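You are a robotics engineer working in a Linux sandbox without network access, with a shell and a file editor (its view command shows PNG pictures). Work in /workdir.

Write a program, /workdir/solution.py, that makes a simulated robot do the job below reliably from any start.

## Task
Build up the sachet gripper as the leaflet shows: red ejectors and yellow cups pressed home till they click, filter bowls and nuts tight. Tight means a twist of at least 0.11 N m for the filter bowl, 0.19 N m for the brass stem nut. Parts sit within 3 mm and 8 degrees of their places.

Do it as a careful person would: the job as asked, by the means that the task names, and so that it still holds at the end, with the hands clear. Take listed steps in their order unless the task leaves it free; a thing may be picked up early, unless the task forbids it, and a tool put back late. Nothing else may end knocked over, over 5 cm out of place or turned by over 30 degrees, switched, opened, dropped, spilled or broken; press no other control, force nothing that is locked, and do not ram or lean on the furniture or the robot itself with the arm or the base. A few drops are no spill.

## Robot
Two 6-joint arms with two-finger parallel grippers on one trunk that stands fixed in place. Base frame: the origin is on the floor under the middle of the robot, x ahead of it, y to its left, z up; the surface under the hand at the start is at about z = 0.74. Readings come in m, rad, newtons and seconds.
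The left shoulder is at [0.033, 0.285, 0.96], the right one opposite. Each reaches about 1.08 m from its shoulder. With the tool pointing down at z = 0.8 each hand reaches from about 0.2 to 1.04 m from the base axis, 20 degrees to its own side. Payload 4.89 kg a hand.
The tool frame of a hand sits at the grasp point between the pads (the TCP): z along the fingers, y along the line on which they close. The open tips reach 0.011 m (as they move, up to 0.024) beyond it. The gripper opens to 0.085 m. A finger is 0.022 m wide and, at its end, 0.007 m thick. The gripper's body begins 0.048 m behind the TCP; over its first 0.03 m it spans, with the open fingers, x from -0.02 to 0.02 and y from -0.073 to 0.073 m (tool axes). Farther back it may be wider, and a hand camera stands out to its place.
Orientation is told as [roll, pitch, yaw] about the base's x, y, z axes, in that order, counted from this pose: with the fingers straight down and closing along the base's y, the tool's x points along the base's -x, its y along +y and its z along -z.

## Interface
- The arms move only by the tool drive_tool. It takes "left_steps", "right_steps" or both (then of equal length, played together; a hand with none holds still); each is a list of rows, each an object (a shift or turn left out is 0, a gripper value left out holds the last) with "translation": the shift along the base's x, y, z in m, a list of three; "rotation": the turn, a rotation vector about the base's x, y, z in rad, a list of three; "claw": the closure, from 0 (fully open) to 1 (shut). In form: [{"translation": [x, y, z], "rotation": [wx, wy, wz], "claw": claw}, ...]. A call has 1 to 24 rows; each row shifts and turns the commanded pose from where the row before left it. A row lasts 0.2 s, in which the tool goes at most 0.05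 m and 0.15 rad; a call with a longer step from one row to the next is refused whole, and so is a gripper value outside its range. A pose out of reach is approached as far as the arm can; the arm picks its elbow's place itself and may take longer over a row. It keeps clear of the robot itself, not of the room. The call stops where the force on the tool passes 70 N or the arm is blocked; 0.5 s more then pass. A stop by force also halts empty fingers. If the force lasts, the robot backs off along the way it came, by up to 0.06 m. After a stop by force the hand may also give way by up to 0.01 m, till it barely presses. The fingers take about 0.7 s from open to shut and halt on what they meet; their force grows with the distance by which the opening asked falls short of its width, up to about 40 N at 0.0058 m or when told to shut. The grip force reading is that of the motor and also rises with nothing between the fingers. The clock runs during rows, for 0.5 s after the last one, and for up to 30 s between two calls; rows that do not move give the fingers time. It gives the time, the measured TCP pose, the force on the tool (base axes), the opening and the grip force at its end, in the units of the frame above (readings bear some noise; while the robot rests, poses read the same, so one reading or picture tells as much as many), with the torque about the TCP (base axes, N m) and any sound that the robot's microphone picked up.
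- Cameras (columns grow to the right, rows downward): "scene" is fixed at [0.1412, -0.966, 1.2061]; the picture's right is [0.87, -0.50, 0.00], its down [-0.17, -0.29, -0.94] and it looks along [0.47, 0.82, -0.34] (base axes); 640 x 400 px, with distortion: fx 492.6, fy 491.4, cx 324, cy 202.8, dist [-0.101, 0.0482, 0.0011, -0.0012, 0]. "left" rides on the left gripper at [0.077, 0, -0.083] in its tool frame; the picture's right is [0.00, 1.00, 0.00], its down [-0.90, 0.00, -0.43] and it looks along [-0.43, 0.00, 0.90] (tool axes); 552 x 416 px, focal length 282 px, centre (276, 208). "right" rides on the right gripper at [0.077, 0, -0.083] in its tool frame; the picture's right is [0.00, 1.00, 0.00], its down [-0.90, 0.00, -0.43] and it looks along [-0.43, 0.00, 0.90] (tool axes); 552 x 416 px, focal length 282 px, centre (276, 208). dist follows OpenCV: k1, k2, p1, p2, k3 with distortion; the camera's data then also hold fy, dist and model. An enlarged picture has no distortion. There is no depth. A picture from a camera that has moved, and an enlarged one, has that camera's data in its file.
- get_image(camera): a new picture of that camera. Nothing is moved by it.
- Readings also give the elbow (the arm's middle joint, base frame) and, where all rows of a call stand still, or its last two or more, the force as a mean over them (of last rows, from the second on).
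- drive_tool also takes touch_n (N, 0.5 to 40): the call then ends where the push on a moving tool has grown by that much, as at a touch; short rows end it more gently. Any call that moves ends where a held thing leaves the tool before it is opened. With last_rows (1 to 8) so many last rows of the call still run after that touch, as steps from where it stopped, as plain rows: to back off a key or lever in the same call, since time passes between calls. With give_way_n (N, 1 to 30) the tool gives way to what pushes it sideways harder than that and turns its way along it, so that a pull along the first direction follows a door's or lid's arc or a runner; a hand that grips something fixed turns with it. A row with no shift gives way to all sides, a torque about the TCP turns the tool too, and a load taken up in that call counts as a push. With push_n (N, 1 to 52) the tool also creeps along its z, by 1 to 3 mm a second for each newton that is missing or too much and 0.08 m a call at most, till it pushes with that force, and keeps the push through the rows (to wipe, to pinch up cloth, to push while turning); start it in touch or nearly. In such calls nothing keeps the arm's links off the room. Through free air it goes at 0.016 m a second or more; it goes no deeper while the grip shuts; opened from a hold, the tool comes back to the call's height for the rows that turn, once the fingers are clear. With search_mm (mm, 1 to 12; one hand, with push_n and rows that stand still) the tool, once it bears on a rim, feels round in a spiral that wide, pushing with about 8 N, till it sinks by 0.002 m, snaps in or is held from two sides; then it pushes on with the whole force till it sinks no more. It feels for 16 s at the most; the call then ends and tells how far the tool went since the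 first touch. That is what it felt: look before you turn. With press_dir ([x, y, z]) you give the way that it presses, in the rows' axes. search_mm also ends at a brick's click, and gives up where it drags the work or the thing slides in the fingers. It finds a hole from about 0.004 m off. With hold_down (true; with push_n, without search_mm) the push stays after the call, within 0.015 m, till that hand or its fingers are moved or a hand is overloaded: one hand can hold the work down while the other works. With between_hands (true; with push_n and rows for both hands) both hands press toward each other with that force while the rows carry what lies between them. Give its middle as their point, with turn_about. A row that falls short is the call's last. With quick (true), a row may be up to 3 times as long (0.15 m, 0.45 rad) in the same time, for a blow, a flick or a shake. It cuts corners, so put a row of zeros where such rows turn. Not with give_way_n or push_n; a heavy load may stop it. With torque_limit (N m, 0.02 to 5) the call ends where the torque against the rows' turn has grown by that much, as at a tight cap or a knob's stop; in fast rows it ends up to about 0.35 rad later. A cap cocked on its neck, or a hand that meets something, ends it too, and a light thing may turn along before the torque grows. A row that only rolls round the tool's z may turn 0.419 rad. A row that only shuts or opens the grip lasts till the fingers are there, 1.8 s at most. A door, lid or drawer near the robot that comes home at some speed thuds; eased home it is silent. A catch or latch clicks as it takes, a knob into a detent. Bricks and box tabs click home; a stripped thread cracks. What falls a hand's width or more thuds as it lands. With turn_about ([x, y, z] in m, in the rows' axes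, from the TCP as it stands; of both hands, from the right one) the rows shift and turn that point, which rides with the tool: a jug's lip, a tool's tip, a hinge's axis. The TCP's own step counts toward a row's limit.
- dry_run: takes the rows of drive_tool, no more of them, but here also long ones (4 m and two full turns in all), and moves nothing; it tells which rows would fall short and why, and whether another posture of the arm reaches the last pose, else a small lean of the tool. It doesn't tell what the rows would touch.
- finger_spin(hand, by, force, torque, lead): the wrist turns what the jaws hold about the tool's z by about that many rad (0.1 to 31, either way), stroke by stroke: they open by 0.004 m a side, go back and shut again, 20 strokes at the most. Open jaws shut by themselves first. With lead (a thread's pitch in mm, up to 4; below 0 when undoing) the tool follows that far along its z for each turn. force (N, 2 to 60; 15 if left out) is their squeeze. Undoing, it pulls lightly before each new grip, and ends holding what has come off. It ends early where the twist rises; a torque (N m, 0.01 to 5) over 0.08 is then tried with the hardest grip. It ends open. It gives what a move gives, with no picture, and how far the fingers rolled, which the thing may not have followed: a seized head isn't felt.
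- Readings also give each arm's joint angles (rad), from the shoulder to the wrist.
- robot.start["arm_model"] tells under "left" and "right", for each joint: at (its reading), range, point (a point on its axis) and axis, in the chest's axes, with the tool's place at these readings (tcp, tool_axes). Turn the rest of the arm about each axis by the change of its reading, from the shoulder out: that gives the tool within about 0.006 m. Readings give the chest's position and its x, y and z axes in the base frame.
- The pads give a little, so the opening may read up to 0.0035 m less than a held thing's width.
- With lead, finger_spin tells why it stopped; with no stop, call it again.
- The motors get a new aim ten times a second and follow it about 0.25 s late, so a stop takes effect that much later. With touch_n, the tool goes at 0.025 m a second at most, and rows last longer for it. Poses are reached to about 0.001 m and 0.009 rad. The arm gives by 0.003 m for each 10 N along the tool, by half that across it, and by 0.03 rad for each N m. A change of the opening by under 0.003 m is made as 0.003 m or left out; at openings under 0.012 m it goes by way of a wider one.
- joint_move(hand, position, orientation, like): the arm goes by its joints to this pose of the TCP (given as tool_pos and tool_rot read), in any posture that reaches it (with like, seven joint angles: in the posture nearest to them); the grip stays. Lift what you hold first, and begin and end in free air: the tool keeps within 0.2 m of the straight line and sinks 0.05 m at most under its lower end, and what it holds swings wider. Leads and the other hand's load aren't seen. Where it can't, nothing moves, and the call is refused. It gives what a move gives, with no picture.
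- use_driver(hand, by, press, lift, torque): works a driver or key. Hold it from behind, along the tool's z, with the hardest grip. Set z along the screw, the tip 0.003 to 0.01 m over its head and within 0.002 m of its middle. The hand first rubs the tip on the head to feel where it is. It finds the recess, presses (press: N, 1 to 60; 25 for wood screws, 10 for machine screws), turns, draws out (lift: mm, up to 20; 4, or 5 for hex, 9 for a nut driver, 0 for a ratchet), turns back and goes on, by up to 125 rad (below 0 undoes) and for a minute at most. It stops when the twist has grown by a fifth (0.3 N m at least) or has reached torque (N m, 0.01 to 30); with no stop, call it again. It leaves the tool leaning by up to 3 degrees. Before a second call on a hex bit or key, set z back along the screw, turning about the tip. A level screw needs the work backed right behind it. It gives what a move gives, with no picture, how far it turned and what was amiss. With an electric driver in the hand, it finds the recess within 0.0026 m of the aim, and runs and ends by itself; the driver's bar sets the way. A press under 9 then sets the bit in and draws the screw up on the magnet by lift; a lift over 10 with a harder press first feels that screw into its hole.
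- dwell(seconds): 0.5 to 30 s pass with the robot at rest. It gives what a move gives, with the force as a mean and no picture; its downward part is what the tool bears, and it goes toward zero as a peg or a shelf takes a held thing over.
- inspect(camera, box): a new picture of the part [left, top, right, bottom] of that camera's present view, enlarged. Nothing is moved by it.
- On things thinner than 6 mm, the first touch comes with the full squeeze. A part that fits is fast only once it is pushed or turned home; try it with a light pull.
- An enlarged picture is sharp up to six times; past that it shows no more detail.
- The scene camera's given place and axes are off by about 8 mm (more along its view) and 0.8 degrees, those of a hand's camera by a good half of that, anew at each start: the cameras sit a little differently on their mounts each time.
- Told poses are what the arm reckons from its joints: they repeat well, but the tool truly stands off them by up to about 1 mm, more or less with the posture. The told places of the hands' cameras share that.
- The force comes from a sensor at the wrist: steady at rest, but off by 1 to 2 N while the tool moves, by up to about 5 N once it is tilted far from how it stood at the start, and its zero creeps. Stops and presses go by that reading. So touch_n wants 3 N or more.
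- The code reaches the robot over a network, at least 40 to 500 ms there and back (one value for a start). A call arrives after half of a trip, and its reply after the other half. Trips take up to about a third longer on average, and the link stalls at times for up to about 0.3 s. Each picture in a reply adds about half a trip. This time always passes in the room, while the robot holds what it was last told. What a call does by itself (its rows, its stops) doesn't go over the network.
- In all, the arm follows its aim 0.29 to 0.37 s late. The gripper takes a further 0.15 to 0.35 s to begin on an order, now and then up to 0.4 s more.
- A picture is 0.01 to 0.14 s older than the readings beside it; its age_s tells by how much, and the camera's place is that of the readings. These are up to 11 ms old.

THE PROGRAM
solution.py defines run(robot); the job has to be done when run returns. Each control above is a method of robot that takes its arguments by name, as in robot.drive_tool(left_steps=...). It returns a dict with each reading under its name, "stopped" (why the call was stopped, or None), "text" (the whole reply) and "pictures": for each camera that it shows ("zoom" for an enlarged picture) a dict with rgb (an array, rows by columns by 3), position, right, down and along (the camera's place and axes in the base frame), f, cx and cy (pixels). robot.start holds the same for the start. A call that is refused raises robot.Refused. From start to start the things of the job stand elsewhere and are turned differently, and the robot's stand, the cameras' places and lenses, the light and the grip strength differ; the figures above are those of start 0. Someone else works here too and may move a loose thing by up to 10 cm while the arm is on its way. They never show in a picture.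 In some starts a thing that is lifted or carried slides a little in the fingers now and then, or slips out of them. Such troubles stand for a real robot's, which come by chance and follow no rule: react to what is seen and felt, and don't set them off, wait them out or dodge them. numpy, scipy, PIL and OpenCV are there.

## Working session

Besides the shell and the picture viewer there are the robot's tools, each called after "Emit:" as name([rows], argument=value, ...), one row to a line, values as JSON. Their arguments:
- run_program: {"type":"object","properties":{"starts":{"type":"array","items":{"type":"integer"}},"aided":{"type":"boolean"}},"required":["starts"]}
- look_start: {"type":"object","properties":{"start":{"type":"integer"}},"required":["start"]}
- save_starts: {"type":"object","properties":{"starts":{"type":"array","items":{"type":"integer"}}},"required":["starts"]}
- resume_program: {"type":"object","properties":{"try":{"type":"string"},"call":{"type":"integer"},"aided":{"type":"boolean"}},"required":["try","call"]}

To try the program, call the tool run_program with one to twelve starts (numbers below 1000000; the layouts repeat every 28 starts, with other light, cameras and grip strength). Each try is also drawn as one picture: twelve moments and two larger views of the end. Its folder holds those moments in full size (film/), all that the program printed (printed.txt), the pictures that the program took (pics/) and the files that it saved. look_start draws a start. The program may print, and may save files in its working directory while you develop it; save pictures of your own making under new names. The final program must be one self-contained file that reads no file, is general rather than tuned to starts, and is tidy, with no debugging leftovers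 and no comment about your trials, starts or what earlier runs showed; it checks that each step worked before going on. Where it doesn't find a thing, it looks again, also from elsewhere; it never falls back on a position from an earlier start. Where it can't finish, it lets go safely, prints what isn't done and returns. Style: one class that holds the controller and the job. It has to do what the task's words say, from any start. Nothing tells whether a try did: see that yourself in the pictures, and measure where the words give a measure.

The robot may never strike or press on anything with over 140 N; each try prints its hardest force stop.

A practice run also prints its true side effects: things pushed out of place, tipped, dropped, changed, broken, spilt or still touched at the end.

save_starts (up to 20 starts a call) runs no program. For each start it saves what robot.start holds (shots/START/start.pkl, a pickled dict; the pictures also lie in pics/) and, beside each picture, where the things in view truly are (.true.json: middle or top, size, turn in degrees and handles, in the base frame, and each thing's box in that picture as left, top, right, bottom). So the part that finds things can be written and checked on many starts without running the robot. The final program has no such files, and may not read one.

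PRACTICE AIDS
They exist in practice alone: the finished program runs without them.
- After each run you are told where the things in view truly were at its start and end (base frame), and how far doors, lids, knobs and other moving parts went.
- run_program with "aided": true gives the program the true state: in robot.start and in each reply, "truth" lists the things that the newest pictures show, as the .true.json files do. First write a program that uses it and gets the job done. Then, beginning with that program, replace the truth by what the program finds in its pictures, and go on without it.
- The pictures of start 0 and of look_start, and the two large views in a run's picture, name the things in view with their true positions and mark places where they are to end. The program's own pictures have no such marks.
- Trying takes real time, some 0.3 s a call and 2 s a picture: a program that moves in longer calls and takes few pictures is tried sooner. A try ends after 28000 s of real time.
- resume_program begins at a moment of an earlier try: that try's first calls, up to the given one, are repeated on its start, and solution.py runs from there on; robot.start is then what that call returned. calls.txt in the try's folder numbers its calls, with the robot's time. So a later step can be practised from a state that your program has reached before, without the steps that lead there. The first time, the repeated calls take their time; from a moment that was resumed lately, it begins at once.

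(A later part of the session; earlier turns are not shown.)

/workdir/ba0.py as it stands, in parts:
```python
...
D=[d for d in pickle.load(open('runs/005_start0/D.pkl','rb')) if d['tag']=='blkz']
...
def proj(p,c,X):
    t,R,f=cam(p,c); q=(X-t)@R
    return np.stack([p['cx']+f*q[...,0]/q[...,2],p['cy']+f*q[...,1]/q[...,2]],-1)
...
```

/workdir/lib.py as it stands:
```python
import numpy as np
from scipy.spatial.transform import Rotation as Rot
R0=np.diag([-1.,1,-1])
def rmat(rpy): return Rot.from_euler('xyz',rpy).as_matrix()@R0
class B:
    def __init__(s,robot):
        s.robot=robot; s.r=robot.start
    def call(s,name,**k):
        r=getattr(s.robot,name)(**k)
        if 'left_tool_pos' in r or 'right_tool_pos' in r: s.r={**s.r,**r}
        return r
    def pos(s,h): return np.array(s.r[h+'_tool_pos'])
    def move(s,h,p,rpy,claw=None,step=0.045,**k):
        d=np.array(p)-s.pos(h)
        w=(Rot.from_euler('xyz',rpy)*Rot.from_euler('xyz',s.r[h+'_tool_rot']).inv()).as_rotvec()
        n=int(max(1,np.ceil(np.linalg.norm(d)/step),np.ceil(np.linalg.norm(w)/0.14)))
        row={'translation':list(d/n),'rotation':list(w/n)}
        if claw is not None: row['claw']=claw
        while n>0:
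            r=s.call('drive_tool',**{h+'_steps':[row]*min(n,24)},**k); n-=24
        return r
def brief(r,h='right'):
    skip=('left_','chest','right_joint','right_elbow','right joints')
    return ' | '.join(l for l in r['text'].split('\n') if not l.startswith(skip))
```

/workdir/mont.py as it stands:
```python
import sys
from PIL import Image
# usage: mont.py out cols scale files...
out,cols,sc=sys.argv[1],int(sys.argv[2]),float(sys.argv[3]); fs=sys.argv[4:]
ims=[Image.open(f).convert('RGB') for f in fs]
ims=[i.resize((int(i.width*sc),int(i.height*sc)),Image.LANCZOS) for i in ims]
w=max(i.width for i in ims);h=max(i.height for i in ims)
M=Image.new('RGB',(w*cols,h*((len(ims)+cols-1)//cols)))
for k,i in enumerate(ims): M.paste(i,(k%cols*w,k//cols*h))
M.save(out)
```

View /workdir/pics/m.png

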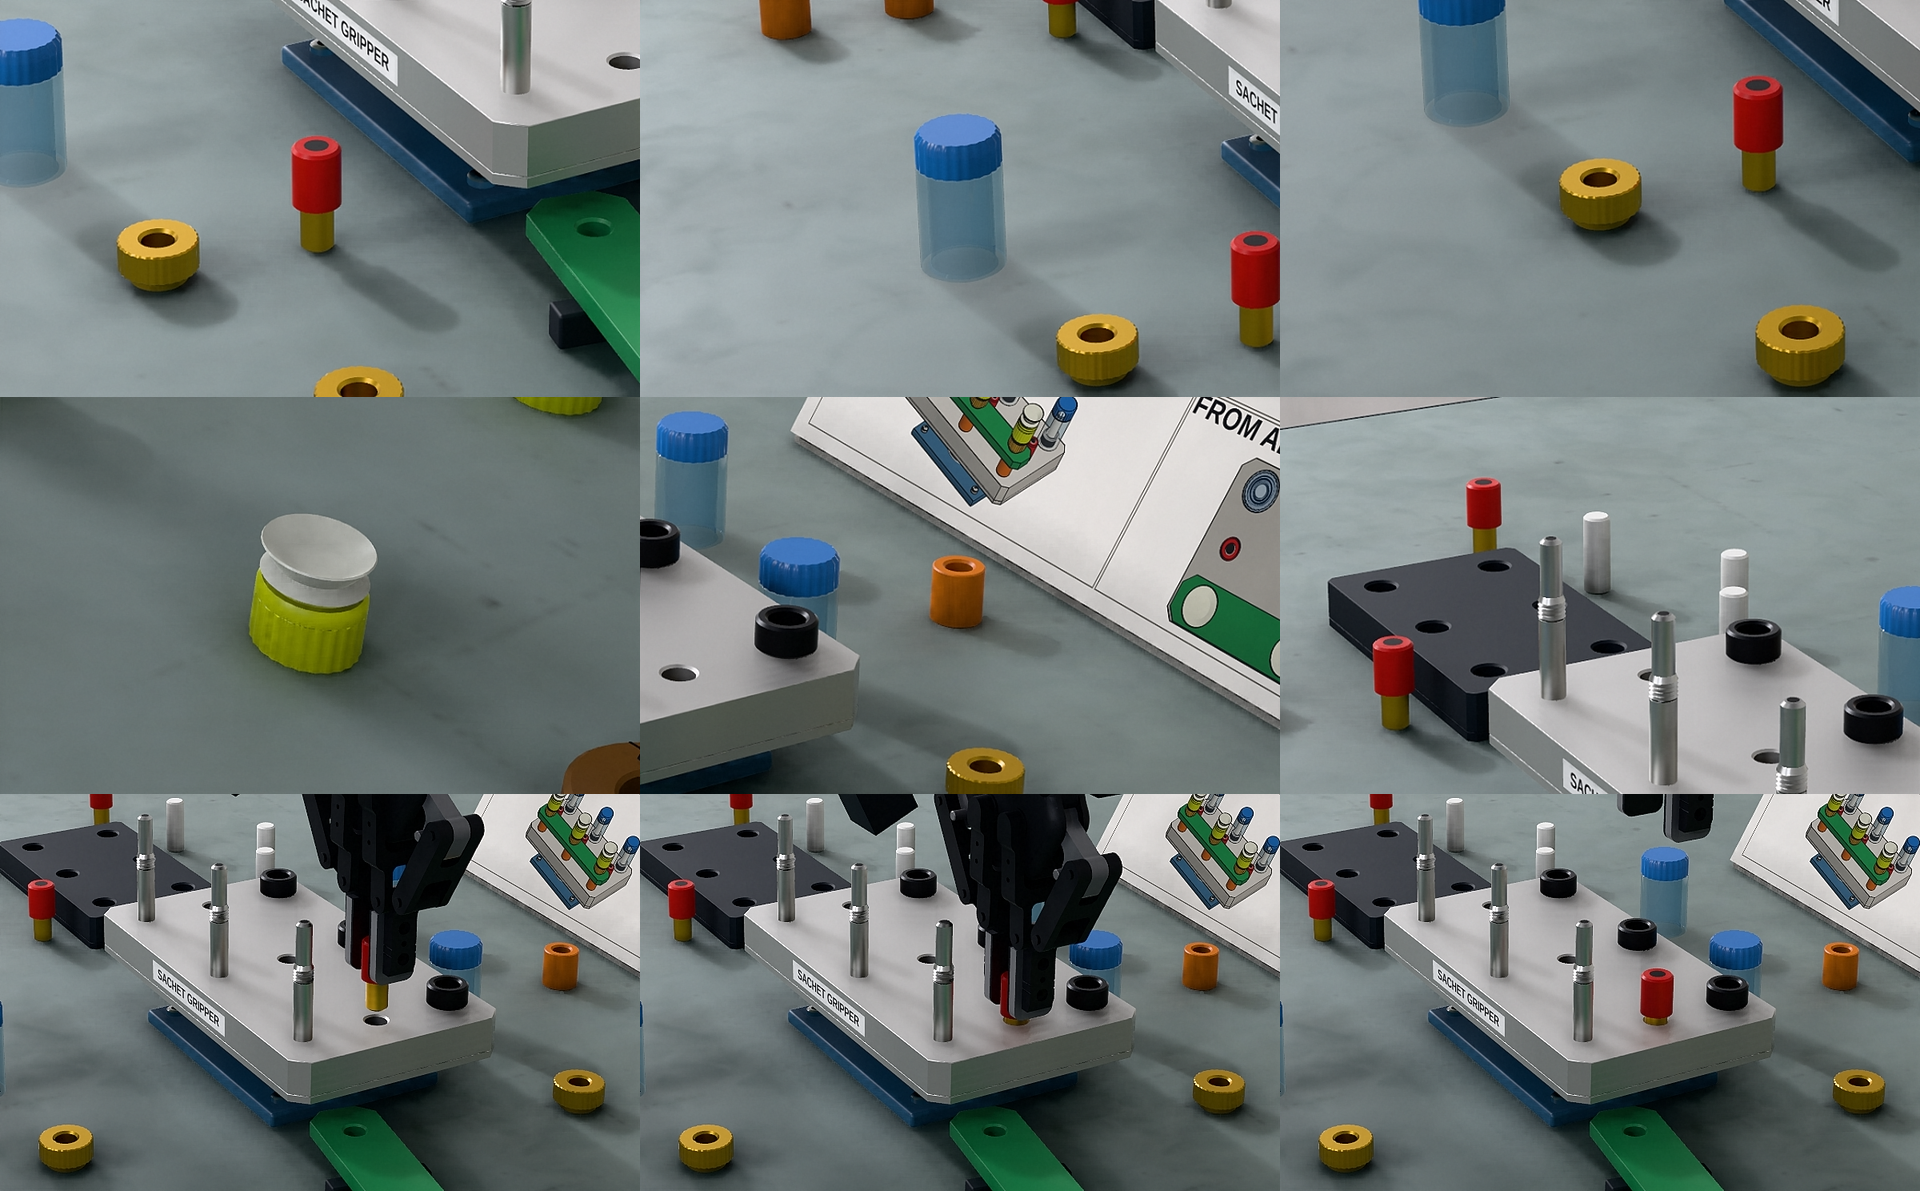

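View /workdir/pics/m2.png

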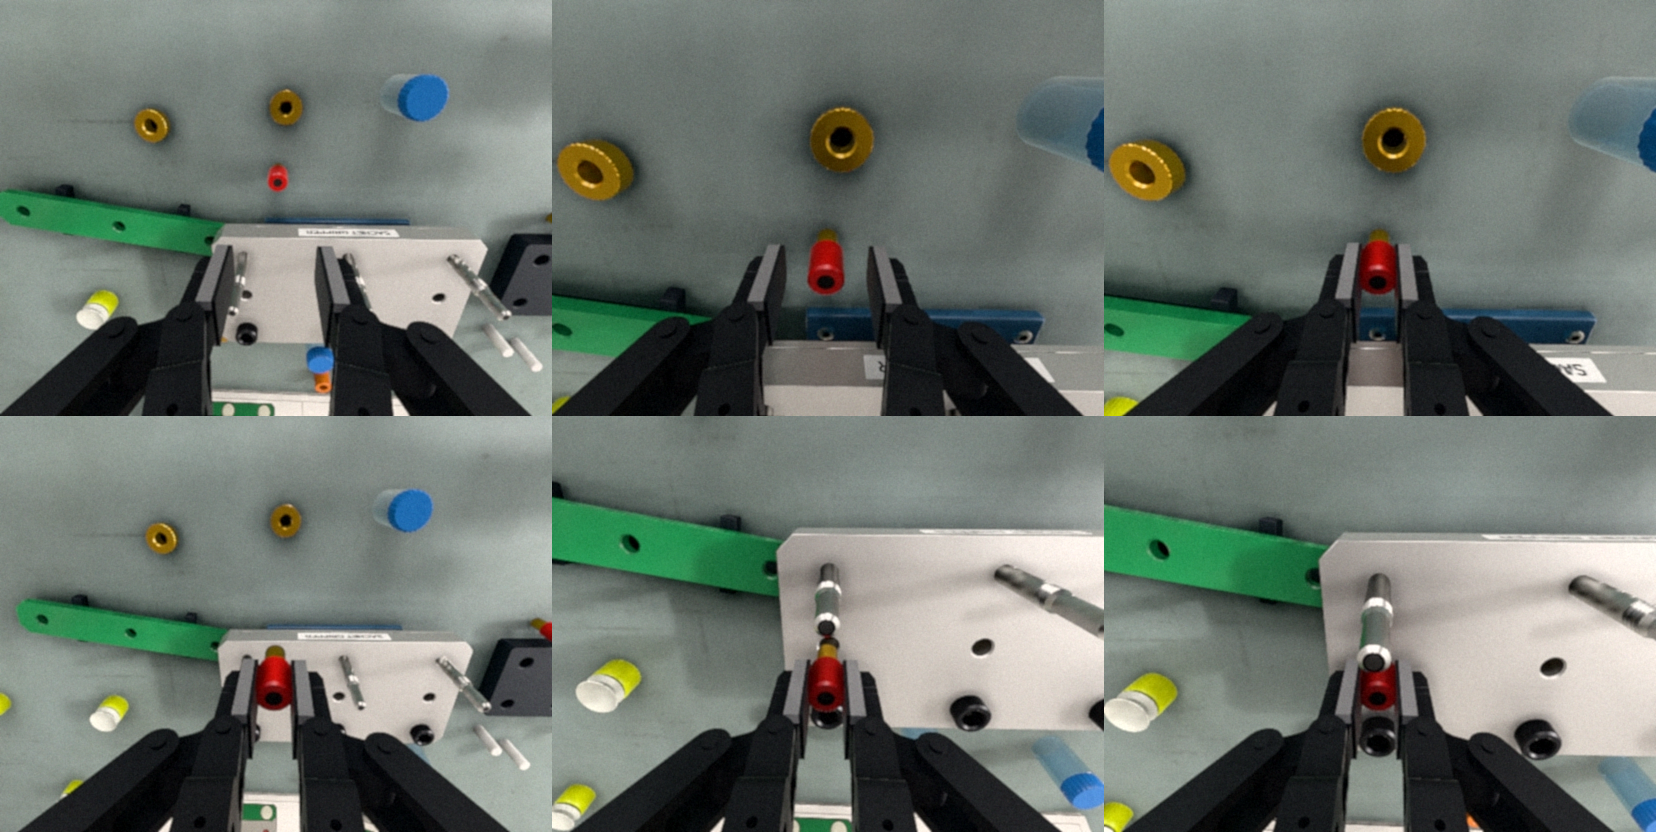

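```bash
cd /workdir; cat > t1.py <<'E'
from ba0 import *
import cv2
c=np.load('c0.npy')[:7]
def ortho(p,z,x0,x1,y0,y1,s=0.0004):
    X,Y=np.meshgrid(np.arange(x0,x1,s),np.arange(y0,y1,s),indexing='ij')
    uv=proj(p,c,np.stack([X,Y,X*0+z],-1)).astype('f4')-0.5
    im=cv2.remap(p['rgb'],uv[...,0],uv[...,1],cv2.INTER_CUBIC)
    for x in np.arange(x0,x1,0.01): cv2.line(im,(0,int(round((x-x0)/s))),(1000,int(round((x-x0)/s))),(255,0,0),1)
    for y in np.arange(y0,y1,0.01): cv2.line(im,(int(round((y-y0)/s)),0),(int(round((y-y0)/s)),1000),(255,0,0),1)
    return im
a=ortho(D[10]['pic'],0.795,0.558,0.708,-0.27,-0.03)
b=ortho(D[10]['pic'],0.755,0.558,0.708,-0.01,0.23)
# side planes
def side(p,x,y0,y1,z0,z1,s=0.0002):
    Z,Y=np.meshgrid(np.arange(z1,z0,-s),np.arange(y0,y1,s),indexing='ij')
    uv=proj(p,c,np.stack([Z*0+x,Y,Z],-1)).astype('f4')-0.5
    im=cv2.remap(p['rgb'],uv[...,0],uv[...,1],cv2.INTER_CUBIC)
    for z in np.arange(z1,z0,-0.01): cv2.line(im,(0,int(round((z1-z)/s))),(1000,int(round((z1-z)/s))),(255,0,0),1)
    return im
s1=side(D[9]['pic'],0.586,-0.18,-0.12,0.735,0.865); s2=side(D[9]['pic'],0.569,-0.18,-0.12,0.735,0.865)
l=np.vstack([a,b]); r=np.hstack([s1,s2]); r=np.pad(r,((0,l.shape[0]-r.shape[0]),(0,0),(0,0)))
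cv2.imwrite('pics/m.png',np.hstack([l,r])[...,::-1])
# profiles from the scene zooms
Z=[d['pic'] for d in pickle.load(open('runs/006_start0/D.pkl','rb'))]
tiles=[]
for k,(X,uv) in {0:((0.529,-0.208),(318,245)),1:((0.465,-0.112),(323,262)),2:((0.475,-0.202),(321,211)),3:((0.685,-0.551),(304,248)),4:((0.812,-0.148),(316,220)),5:((0.716,0.156),(318,191))}.items():
    p=Z[k]; X=np.array([*X,0.74]); d=X-p['position']; e=np.cross(d,[0,0,1]); e/=np.linalg.norm(e)
    off=np.array(uv)-proj(p,np.zeros(7),X)
    s=0.0001; H,W=np.meshgrid(np.arange(0.06,-0.01,-s),np.arange(-0.016,0.016,s),indexing='ij')
    q=(proj(p,np.zeros(7),X+W[...,None]*e+H[...,None]*np.array([0,0,1]))+off).astype('f4')
    im=cv2.remap(p['rgb'],q[...,0],q[...,1],cv2.INTER_CUBIC)
    im[::50,::3]=(255,0,0); im[::3,10::50]=(255,0,0); tiles.append(im[:700,:320]); print(k,np.degrees(np.arctan2(-d[2],np.hypot(*d[:2]))))
cv2.imwrite('pics/m2.png',np.hstack(tiles)[...,::-1])
E
python3 t1.py
```

```text
0 28.69737637427923
1 27.0367280254485
2 29.207319463997134
3 34.26930753041177
4 23.778329253563964
5 20.29062233336316
```

View /workdir/pics/m.png

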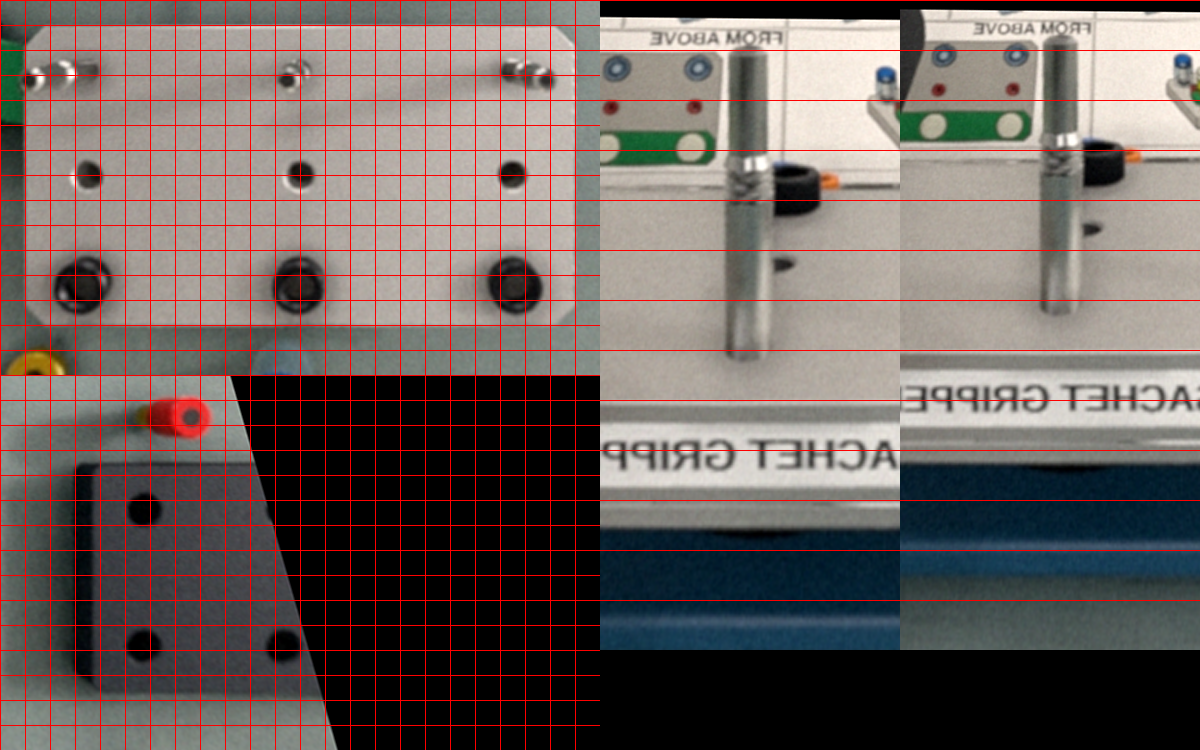

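View /workdir/pics/m2.png

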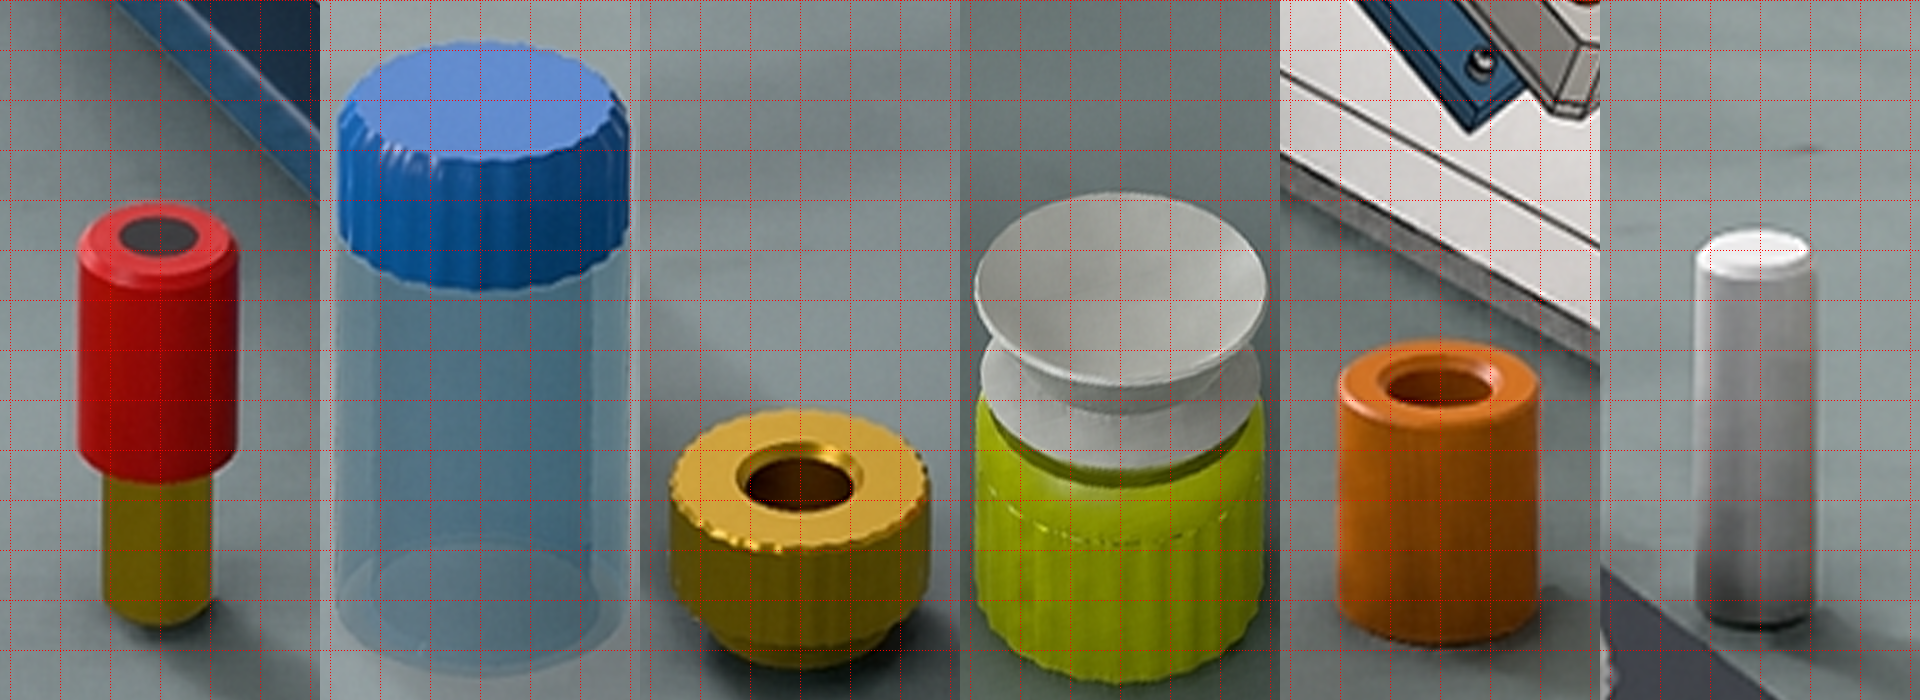

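```bash
cd /workdir; cat >> lib.py <<'E'
def brief(r,h='right'):
    skip=('left_','chest','right_joint','right_elbow','right joints','right_gripper_force','right_wrist_force')
    return '|'.join(l for l in r['text'].split('\n') if not l.startswith(skip)).replace('right_','').replace('tool_','').replace(', ',',')
E
cat lib.py > solution.py; cat >> solution.py <<'E'
def run(robot):
    b=B(robot)
    def P(t,r): print(t,brief(r)); return r
    def claw(g): return b.call('drive_tool',right_steps=[{'claw':1-g/0.085}])
    def go(p,yaw=0,step=0.04):
        b.move('right',p,[0,0,yaw],step=step); return b.move('right',p,[0,0,yaw])
    def shot(): robot.inspect(camera='scene',box=[280,190,400,290])
    def fetch(xy,d,h,to,z,yaw=0):
        claw(d+0.018); go([*xy,0.92],yaw); go([*xy,0.74+h+0.024],yaw,0.02); P('grip',claw(0)); go([*xy,0.93],yaw); go([*to,0.93]); go([*to,z+h+0.024],0,0.02)
    def leave(d):
        claw(d+0.012); p=b.pos('right'); go([p[0],p[1],0.93]); shot()
    def down(dz,n=4,**k): return b.call('drive_tool',right_steps=[{'translation':[0,0,-dz/n]}]*n,**k)
    def push(f,n=5,**k): return b.call('drive_tool',right_steps=[{}]*n,push_n=f,**k)
    b.move('left',[0.35,0.6,1.1],[0,0,0])
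    Y=[-0.2351,-0.1501,-0.0652]
    fetch((0.529,-0.208),0.016,0.019,(0.628,Y[0]),0.799)
    P('ej touch',down(0.024,12,touch_n=4))
    for f in (10,16,24,30): P('ej push%d'%f,push(f))
    leave(0.016)
    fetch((0.716,0.156),0.012,0.02,(0.6702,Y[0]),0.809)
    P('fi touch',down(0.024,12,touch_n=4)); P('fi push',push(8)); leave(0.012)
    fetch((0.465,-0.112),0.029,0.034,(0.6702,Y[0]),0.84)
    P('bo touch',down(0.05,16,touch_n=4)); P('bo push',push(5)); shot()
    for i in range(2): P('bo spin',b.call('finger_spin',hand='right',by=25,force=15,torque=0.16,lead=1.5))
    leave(0.029)
    for xy,y in zip([(0.477,0.112),(0.529,0.108),(0.812,-0.148)],Y):
        fetch(xy,0.02,0.007,(0.586,y),0.859)
        P('sl touch',down(0.07,20,touch_n=4)); leave(0.02)
    yaw=np.radians(-100); ax=np.array([np.cos(yaw),np.sin(yaw),0])
    claw(0.055); go([0.58,-0.355,0.92],yaw); go([0.58,-0.355,0.774],yaw,0.02); P('grip',claw(0))
    p=np.array([0.58,-0.355,0.778]); go(p,yaw); p+=ax*0.03; P('slid',go(p,yaw,0.01)); p[2]=0.93; go(p,yaw,0.02); go([0.586,Y[1],0.93],-np.pi/2)
    go([0.586,Y[1],0.859+0.022],-np.pi/2,0.02); robot.get_image(camera='right')
    P('pl touch',down(0.05,20,touch_n=4)); claw(0.044); go([0.586,Y[1],0.93],-np.pi/2); shot()
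    fetch((0.475,-0.202),0.026,0.004,(0.586,Y[0]),0.859)
    P('nut touch',down(0.04,16,touch_n=4)); P('nut push',push(5)); shot()
    for i in range(2): P('nut spin',b.call('finger_spin',hand='right',by=25,force=15,torque=0.26,lead=1.5))
    leave(0.026)
    fetch((0.685,-0.551),0.028,0.004,(0.586,Y[0]),0.859)
    P('cup touch',down(0.03,15,touch_n=4))
    for f in (10,16,24,30): P('cup push%d'%f,push(f))
    leave(0.028)
E
```

```text
(no output)
```

Emit:
run_program(starts=[0])

```text
start 0: the program ran to its end; ended at 492 s after 176 calls; force stops 0; side effects: none; picture: runs/007_start0/film.png
truly, at the start (base frame, m): filter element middle [0.716, 0.156, 0.758], turned -35.0 degrees; spacer sleeve middle [0.477, 0.112, 0.751], turned -51.0 degrees; filter element middle [0.723, 0.043, 0.758], turned 69.0 degrees; spacer sleeve middle [0.529, 0.108, 0.751], turned -44.0 degrees; filter element middle [0.746, 0.083, 0.758], turned 13.0 degrees; spacer sleeve middle [0.812, -0.148, 0.751], turned -143.0 degrees; backing plate middle [0.58, -0.355, 0.756], turned -100.0 degrees; ejector cartridge middle [0.691, 0.222, 0.758], turned 68.0 degrees; filter bowl middle [0.765, -0.031, 0.765], turned -16.0 degrees; brass stem nut middle [0.728, -0.272, 0.747], turned 123.0 degrees; bellows cup middle [0.685, -0.551, 0.755], turned 22.0 degrees; ejector cartridge middle [0.529, -0.208, 0.758], turned -106.0 degrees; filter bowl middle [0.465, -0.112, 0.765], turned 67.0 degrees; brass stem nut middle [0.475, -0.202, 0.747], turned 19.0 degrees; bellows cup middle [0.846, -0.501, 0.755], turned 0.0 degrees; ejector cartridge middle [0.574, 0.056, 0.758], turned -159.0 degrees
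truly, at the end (base frame, m): filter element middle [0.67, -0.235, 0.813], turned -35.0 degrees; spacer sleeve middle [0.586, -0.235, 0.806], turned -51.0 degrees; filter element middle [0.723, 0.043, 0.758], turned 69.0 degrees; spacer sleeve middle [0.586, -0.151, 0.806], turned -43.0 degrees; filter element middle [0.746, 0.083, 0.758], turned 13.0 degrees; spacer sleeve middle [0.586, -0.065, 0.806], turned -144.0 degrees; backing plate middle [0.586, -0.15, 0.821], turned -90.0 degrees; ejector cartridge middle [0.691, 0.222, 0.758], turned 68.0 degrees; filter bowl middle [0.765, -0.031, 0.765], turned -16.0 degrees; brass stem nut middle [0.728, -0.272, 0.747], turned 123.0 degrees; bellows cup middle [0.586, -0.235, 0.856], turned 21.0 degrees; ejector cartridge middle [0.628, -0.235, 0.797], turned -107.0 degrees; filter bowl middle [0.67, -0.235, 0.82], turned 58.0 degrees; brass stem nut middle [0.586, -0.235, 0.833], turned -131.0 degrees; bellows cup middle [0.846, -0.501, 0.755], turned 0.0 degrees; ejector cartridge middle [0.574, 0.056, 0.758], turned -159.0 degrees
55,0.7734]|rot: [-0.002,0.002,-1.751]|mean force: [-0.11,0.33,0.1]|moment: [-0.07,0.01,0.0]|finger_gap: 0.034
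slid time: 277.7|pos: [0.5743,-0.3841,0.778]|rot: [0.004,0.002,-1.745]|moment: [0.0,0.05,0.01]|finger_gap: 0.034
pl touch time: 291.2|pos: [0.5861,-0.1498,0.8384]|rot: [0.0,0.003,-1.576]|moment: [-0.02,0.04,0.02]|finger_gap: 0.034|stopped in row 20 (right hand): the force on the tool changed by as much as was asked; the commanded pose now lies on the row's line,as far along as the tool got
grip time: 305.4|pos: [0.475,-0.2025,0.7677]|rot: [-0.002,0.004,0.0]|mean force: [-0.01,0.31,0.17]|moment: [-0.02,0.04,0.0]|finger_gap: 0.026
nut touch time: 316.1|pos: [0.5859,-0.2348,0.8615]|rot: [0.0,0.0,0.0]|moment: [-0.07,0.05,0.02]|finger_gap: 0.026|stopped in row 12 (right hand): the force on the tool changed by as much as was asked; the commanded pose now lies on the row's line,as far along as the tool got
nut push time: 317.9|pos: [0.5859,-0.2348,0.8615]|rot: [0.0,0.001,0.0]|mean force: [-1.71,0.93,3.9]|moment: [-0.08,0.11,0.02]|finger_gap: 0.026
nut spin time: 385.7|pos: [0.5852,-0.235,0.8588]|rot: [0.011,-0.016,-2.602]|mean force: [-0.39,0.68,-0.91]|moment: [-0.1,-0.03,0.01]|finger_gap: 0.0389|fingers rolled: 18.326|strokes: 7
nut spin time: 451.7|pos: [0.5859,-0.2347,0.8553]|rot: [0.005,-0.016,-2.6]|mean force: [-0.29,0.16,0.45]|moment: [-0.05,-0.04,0.01]|finger_gap: 0.0389|fingers rolled: 15.708|strokes: 6
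grip time: 469.1|pos: [0.6855,-0.551,0.7683]|rot: [0.002,0.0,0.007]|mean force: [-0.54,0.09,-0.09]|moment: [0.03,-0.04,0.01]|finger_gap: 0.0283
cup touch time: 479.6|pos: [0.5863,-0.2351,0.8813]|rot: [-0.002,0.0,-0.002]|moment: [-0.02,0.02,0.01]|finger_gap: 0.0283|stopped in row 5 (right hand): the force on the tool changed by as much as was asked; the commanded pose now lies on the row's line,as far along as the tool got
cup push10 time: 481.4|pos: [0.5863,-0.2346,0.8752]|rot: [-0.003,-0.004,-0.001]|mean force: [0.73,-1.01,4.54]|moment: [-0.11,-0.01,0.02]|finger_gap: 0.0283
cup push16 time: 483.2|pos: [0.5861,-0.2347,0.8733]|rot: [-0.003,-0.004,-0.001]|mean force: [-0.54,-1.85,12.79]|moment: [-0.09,0.05,0.01]|finger_gap: 0.0283
cup push24 time: 485.0|pos: [0.5863,-0.2349,0.8693]|rot: [-0.003,-0.006,-0.001]|mean force: [-1.7,-2.34,18.56]|moment: [-0.09,0.08,0.02]|finger_gap: 0.0283|heard: snap
cup push30 time: 486.8|pos: [0.5863,-0.2348,0.8692]|rot: [-0.003,-0.007,-0.002]|mean force: [-4.24,-2.94,28.87]|moment: [-0.06,0.13,0.01]|finger_gap: 0.0283
```

```bash
cd /workdir; d=$(ls -d runs/* | tail -1); head -n -8 $d/printed.txt; python3 mont.py pics/m.png 4 0.75 $(ls $d/pics/*zoom.png)
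```

```text
grip time: 11.9|pos: [0.529,-0.2076,0.7835]|rot: [0.0,0.0,0.002]|mean force: [0.13,0.17,0.55]|moment: [0.0,0.03,0.01]|finger_gap: 0.016
ej touch time: 21.6|pos: [0.628,-0.2349,0.8345]|rot: [-0.002,-0.002,-0.007]|moment: [0.01,-0.01,0.02]|finger_gap: 0.016|stopped in row 6 (right hand): the force on the tool changed by as much as was asked; the commanded pose now lies on the row's line,as far along as the tool got
ej push10 time: 23.4|pos: [0.6281,-0.2347,0.8325]|rot: [-0.002,-0.002,-0.007]|mean force: [-0.16,-1.02,6.28]|moment: [-0.03,0.04,0.0]|finger_gap: 0.016
ej push16 time: 25.2|pos: [0.6281,-0.2348,0.8274]|rot: [-0.003,-0.004,-0.007]|mean force: [-0.23,-1.24,9.89]|moment: [-0.07,0.06,0.02]|finger_gap: 0.016
ej push24 time: 27.0|pos: [0.6279,-0.2347,0.8224]|rot: [-0.003,-0.004,-0.007]|mean force: [-2.8,-1.58,17.87]|moment: [-0.09,0.17,0.01]|finger_gap: 0.016|heard: snap
ej push30 time: 28.8|pos: [0.628,-0.2348,0.8224]|rot: [-0.002,-0.002,-0.007]|mean force: [-6.89,-1.57,29.03]|moment: [-0.13,0.19,0.0]|finger_gap: 0.016
grip time: 43.5|pos: [0.716,0.1558,0.7841]|rot: [-0.002,0.002,0.002]|mean force: [0.26,-0.16,0.1]|moment: [0.02,0.04,0.01]|finger_gap: 0.0115
fi touch time: 54.9|pos: [0.6697,-0.2349,0.8393]|rot: [0.004,0.0,0.002]|moment: [-0.05,-0.07,0.02]|finger_gap: 0.0115|stopped in row 9 (right hand): the force on the tool changed by as much as was asked; the commanded pose now lies on the row's line,as far along as the tool got
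fi push time: 56.7|pos: [0.6698,-0.2348,0.8392]|rot: [0.002,0.0,0.002]|mean force: [-1.46,0.05,7.04]|moment: [-0.03,0.08,0.01]|finger_gap: 0.0115
grip time: 71.2|pos: [0.4649,-0.112,0.7976]|rot: [0.0,0.0,-0.001]|mean force: [-0.01,0.06,0.64]|moment: [-0.04,-0.03,0.01]|finger_gap: 0.0288
bo touch time: 82.5|pos: [0.6699,-0.2346,0.8595]|rot: [0.0,0.002,-0.001]|moment: [0.05,0.16,-0.01]|finger_gap: 0.0288|stopped in row 14 (right hand): the force on the tool changed by as much as was asked; the commanded pose now lies on the row's line,as far along as the tool got
bo push time: 84.3|pos: [0.6701,-0.2347,0.8587]|rot: [0.0,0.0,-0.001]|mean force: [-1.02,-0.12,2.66]|moment: [0.04,0.06,0.01]|finger_gap: 0.0288
bo spin time: 151.5|pos: [0.67,-0.2343,0.8552]|rot: [0.014,-0.012,-2.599]|mean force: [0.1,0.04,-1.53]|moment: [-0.02,0.02,0.01]|finger_gap: 0.0437|fingers rolled: 18.326|strokes: 7
bo spin time: 175.4|pos: [0.6698,-0.2347,0.8556]|rot: [-0.003,0.016,0.897]|mean force: [-0.36,0.27,0.04]|moment: [0.01,-0.04,0.01]|finger_gap: 0.0433|fingers rolled: 0.489|strokes: 2|stopped: the twist at the wrist rose to the torque asked for
grip time: 190.9|pos: [0.4772,0.1123,0.7715]|rot: [-0.007,0.002,-0.002]|mean force: [-0.01,0.08,0.26]|moment: [0.03,-0.01,0.01]|finger_gap: 0.0199
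sl touch time: 204.6|pos: [0.5867,-0.2345,0.8266]|rot: [-0.002,0.002,-0.003]|moment: [-0.02,-0.02,0.01]|finger_gap: 0.0199|stopped in row 20 (right hand): the force on the tool changed by as much as was asked; the commanded pose now lies on the row's line,as far along as the tool got
grip time: 218.4|pos: [0.5286,0.108,0.7712]|rot: [0.0,-0.002,-0.002]|mean force: [-0.13,-0.16,0.01]|moment: [0.01,0.0,0.02]|finger_gap: 0.0195
sl touch time: 231.3|pos: [0.5864,-0.1501,0.8263]|rot: [-0.002,0.002,-0.003]|moment: [-0.05,-0.06,0.01]|finger_gap: 0.0195|stopped in row 20 (right hand): the force on the tool changed by as much as was asked; the commanded pose now lies on the row's line,as far along as the tool got
grip time: 244.7|pos: [0.8124,-0.1485,0.7711]|rot: [0.007,-0.002,0.005]|mean force: [-0.18,0.03,0.38]|moment: [0.0,-0.02,0.01]|finger_gap: 0.0189
sl touch time: 257.8|pos: [0.5864,-0.0649,0.8264]|rot: [0.004,0.007,0.005]|moment: [-0.02,0.06,0.03]|finger_gap: 0.0189|stopped in row 20 (right hand): the force on the tool changed by as much as was asked; the commanded pose now lies on the row's line,as far along as the tool got
grip time: 272.8|pos: [0.5807,-0.355,0.7734]|rot: [-0.002,0.002,-1.751]|mean force: [-0.11,0.33,0.1]|moment: [-0.07,0.01,0.0]|finger_gap: 0.034
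slid time: 277.7|pos: [0.5743,-0.3841,0.778]|rot: [0.004,0.002,-1.745]|moment: [0.0,0.05,0.01]|finger_gap: 0.034
pl touch time: 291.2|pos: [0.5861,-0.1498,0.8384]|rot: [0.0,0.003,-1.576]|moment: [-0.02,0.04,0.02]|finger_gap: 0.034|stopped in row 20 (right hand): the force on the tool changed by as much as was asked; the commanded pose now lies on the row's line,as far along as the tool got
grip time: 305.4|pos: [0.475,-0.2025,0.7677]|rot: [-0.002,0.004,0.0]|mean force: [-0.01,0.31,0.17]|moment: [-0.02,0.04,0.0]|finger_gap: 0.026
nut touch time: 316.1|pos: [0.5859,-0.2348,0.8615]|rot: [0.0,0.0,0.0]|moment: [-0.07,0.05,0.02]|finger_gap: 0.026|stopped in row 12 (right hand): the force on the tool changed by as much as was asked; the commanded pose now lies on the row's line,as far along as the tool got
nut push time: 317.9|pos: [0.5859,-0.2348,0.8615]|rot: [0.0,0.001,0.0]|mean force: [-1.71,0.93,3.9]|moment: [-0.08,0.11,0.02]|finger_gap: 0.026
```

```bash
cd /workdir; cat > truth.py <<'E'
import json,glob
def truth(s):
    th={}
    for f in glob.glob(f'/workdir/shots/{s%28}/pics/*.true.json'):
        for t in json.load(open(f))['things']: th[(t['name'],tuple(t['centre']))]=t
    return list(th.values())
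E
python3 - <<'E'
from truth import *
import numpy as np,pickle
by={}
for s in range(14):
    T=truth(s)
    for t in T: by.setdefault(t['name'],[]).append(t['centre'][:2])
    P=np.array([t['centre'][:2] for t in T]); d=np.linalg.norm(P[:,None]-P,axis=2)+np.eye(len(P))
    st=pickle.load(open(f'shots/{s}/start.pkl','rb'))
    print(s,d.min().round(3),P.min(0),P.max(0),st['left_tool_pos'],st['right_tool_pos'],st['chest position'],st['pictures']['right']['f'],st['pictures']['left']['f'],st['pictures']['right']['rgb'].shape)
for n,v in by.items(): print(n,np.min(v,0),np.max(v,0))
E
```

```text
0 0.046 [ 0.465 -0.551] [0.846 0.222] [0.5277, 0.1896, 1.1157] [0.5095, -0.2331, 1.0977] [-0.0001, -0.0, 0.9599] 281.6 281.6 (416, 552, 3)
1 0.052 [ 0.279 -0.468] [0.723 0.314] [0.5251, 0.4243, 1.051] [0.5495, -0.1109, 1.0317] [-0.0001, -0.0, 0.96] 281.6 281.6 (416, 552, 3)
2 0.039 [ 0.381 -0.272] [0.806 0.405] [0.6318, 0.4145, 1.0965] [0.5354, -0.1652, 1.068] [-0.0001, -0.0001, 0.9599] 281.6 281.6 (416, 552, 3)
3 0.036 [ 0.247 -0.385] [0.719 0.321] [0.5474, 0.3085, 1.0853] [0.5479, -0.1176, 1.1206] [0.0, 0.0002, 0.9601] 281.6 281.6 (416, 552, 3)
4 0.055 [ 0.377 -0.361] [0.788 0.361] [0.5391, 0.1538, 1.0301] [0.6014, -0.2243, 1.1283] [0.0001, 0.0001, 0.9601] 281.6 281.6 (416, 552, 3)
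5 0.042 [ 0.416 -0.322] [0.875 0.281] [0.5945, 0.326, 1.0386] [0.5388, -0.1526, 1.1324] [0.0002, 0.0001, 0.9601] 281.6 281.6 (416, 552, 3)
6 0.044 [ 0.381 -0.611] [0.751 0.226] [0.56, 0.2448, 1.0338] [0.527, -0.1909, 1.0539] [-0.0001, -0.0, 0.9601] 281.6 281.6 (416, 552, 3)
7 0.042 [ 0.412 -0.411] [0.724 0.142] [0.5275, 0.1905, 1.048] [0.5416, -0.2487, 1.0923] [0.0001, -0.0, 0.9599] 281.6 281.6 (416, 552, 3)
8 0.041 [ 0.437 -0.401] [0.857 0.254] [0.6172, 0.3189, 1.0702] [0.5404, -0.1486, 1.0497] [-0.0001, -0.0001, 0.96] 281.6 281.6 (416, 552, 3)
9 0.05 [ 0.383 -0.526] [0.84 0.2 ] [0.6024, 0.2226, 1.1296] [0.502, -0.2492, 1.0698] [-0.0002, 0.0, 0.96] 281.6 281.6 (416, 552, 3)
10 0.06 [ 0.405 -0.399] [0.837 0.319] [0.6336, 0.2705, 1.0332] [0.6561, -0.2341, 1.087] [-0.0001, 0.0001, 0.9603] 281.6 281.6 (416, 552, 3)
11 0.049 [ 0.533 -0.475] [0.874 0.255] [0.6021, 0.2442, 1.0989] [0.6457, -0.2934, 1.1165] [0.0001, 0.0, 0.9598] 281.6 281.6 (416, 552, 3)
12 0.059 [ 0.337 -0.506] [0.753 0.332] [0.6849, 0.2721, 1.0534] [0.6005, -0.181, 1.1255] [-0.0001, -0.0001, 0.9602] 281.6 281.6 (416, 552, 3)
13 0.041 [ 0.386 -0.523] [0.703 0.195] [0.537, 0.1608, 1.1367] [0.6558, -0.4677, 1.1167] [0.0, 0.0001, 0.9601] 281.6 281.6 (416, 552, 3)
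filter element [ 0.338 -0.271] [0.82  0.337]
spacer sleeve [ 0.292 -0.227] [0.875 0.322]
backing plate [ 0.436 -0.526] [ 0.644 -0.272]
ejector cartridge [ 0.279 -0.278] [0.859 0.405]
filter bowl [ 0.303 -0.204] [0.84 0.29]
brass stem nut [ 0.247 -0.523] [ 0.857 -0.045]
bellows cup [ 0.393 -0.611] [0.846 0.01 ]
```

Emit:
save_starts(starts=[28,29,30,31,32,33,34,35,36,37,38,39,40,41,56,57,58,59,60,61])

```text
shots/28: start.pkl, pics/000_scene.true.json, pics/000_right.true.json, pics/000_left.true.json
shots/29: start.pkl, pics/000_scene.true.json, pics/000_right.true.json, pics/000_left.true.json
shots/30: start.pkl, pics/000_scene.true.json, pics/000_right.true.json, pics/000_left.true.json
shots/31: start.pkl, pics/000_scene.true.json, pics/000_right.true.json, pics/000_left.true.json
shots/32: start.pkl, pics/000_scene.true.json, pics/000_right.true.json, pics/000_left.true.json
shots/33: start.pkl, pics/000_scene.true.json, pics/000_right.true.json, pics/000_left.true.json
shots/34: start.pkl, pics/000_scene.true.json, pics/000_right.true.json, pics/000_left.true.json
shots/35: start.pkl, pics/000_scene.true.json, pics/000_right.true.json, pics/000_left.true.json
shots/36: start.pkl, pics/000_scene.true.json, pics/000_right.true.json, pics/000_left.true.json
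shots/37: start.pkl, pics/000_scene.true.json, pics/000_right.true.json, pics/000_left.true.json
shots/38: start.pkl, pics/000_scene.true.json, pics/000_right.true.json, pics/000_left.true.json
shots/39: start.pkl, pics/000_scene.true.json, pics/000_right.true.json, pics/000_left.true.json
shots/40: start.pkl, pics/000_scene.true.json, pics/000_right.true.json, pics/000_left.true.json
shots/41: start.pkl, pics/000_scene.true.json, pics/000_right.true.json, pics/000_left.true.json
shots/56: start.pkl, pics/000_scene.true.json, pics/000_right.true.json, pics/000_left.true.json
shots/57: start.pkl, pics/000_scene.true.json, pics/000_right.true.json, pics/000_left.true.json
shots/58: start.pkl, pics/000_scene.true.json, pics/000_right.true.json, pics/000_left.true.json
shots/59: start.pkl, pics/000_scene.true.json, pics/000_right.true.json, pics/000_left.true.json
shots/60: start.pkl, pics/000_scene.true.json, pics/000_right.true.json, pics/000_left.true.json
shots/61: start.pkl, pics/000_scene.true.json, pics/000_right.true.json, pics/000_left.true.json
```

```bash
cd /workdir; python3 - <<'E'
import pickle,numpy as np
from PIL import Image
ims=[]
for s in range(28,42):
    d=pickle.load(open(f'shots/{s}/start.pkl','rb'))
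    ims.append(d['pictures']['right']['rgb'][:300]); ims.append(d['pictures']['left']['rgb'][:300])
Image.fromarray(np.vstack([np.hstack(ims[i*4:i*4+4]) for i in range(7)])).resize((1987,1890)).save('pics/m.png')
E
```

```text
(no output)
```

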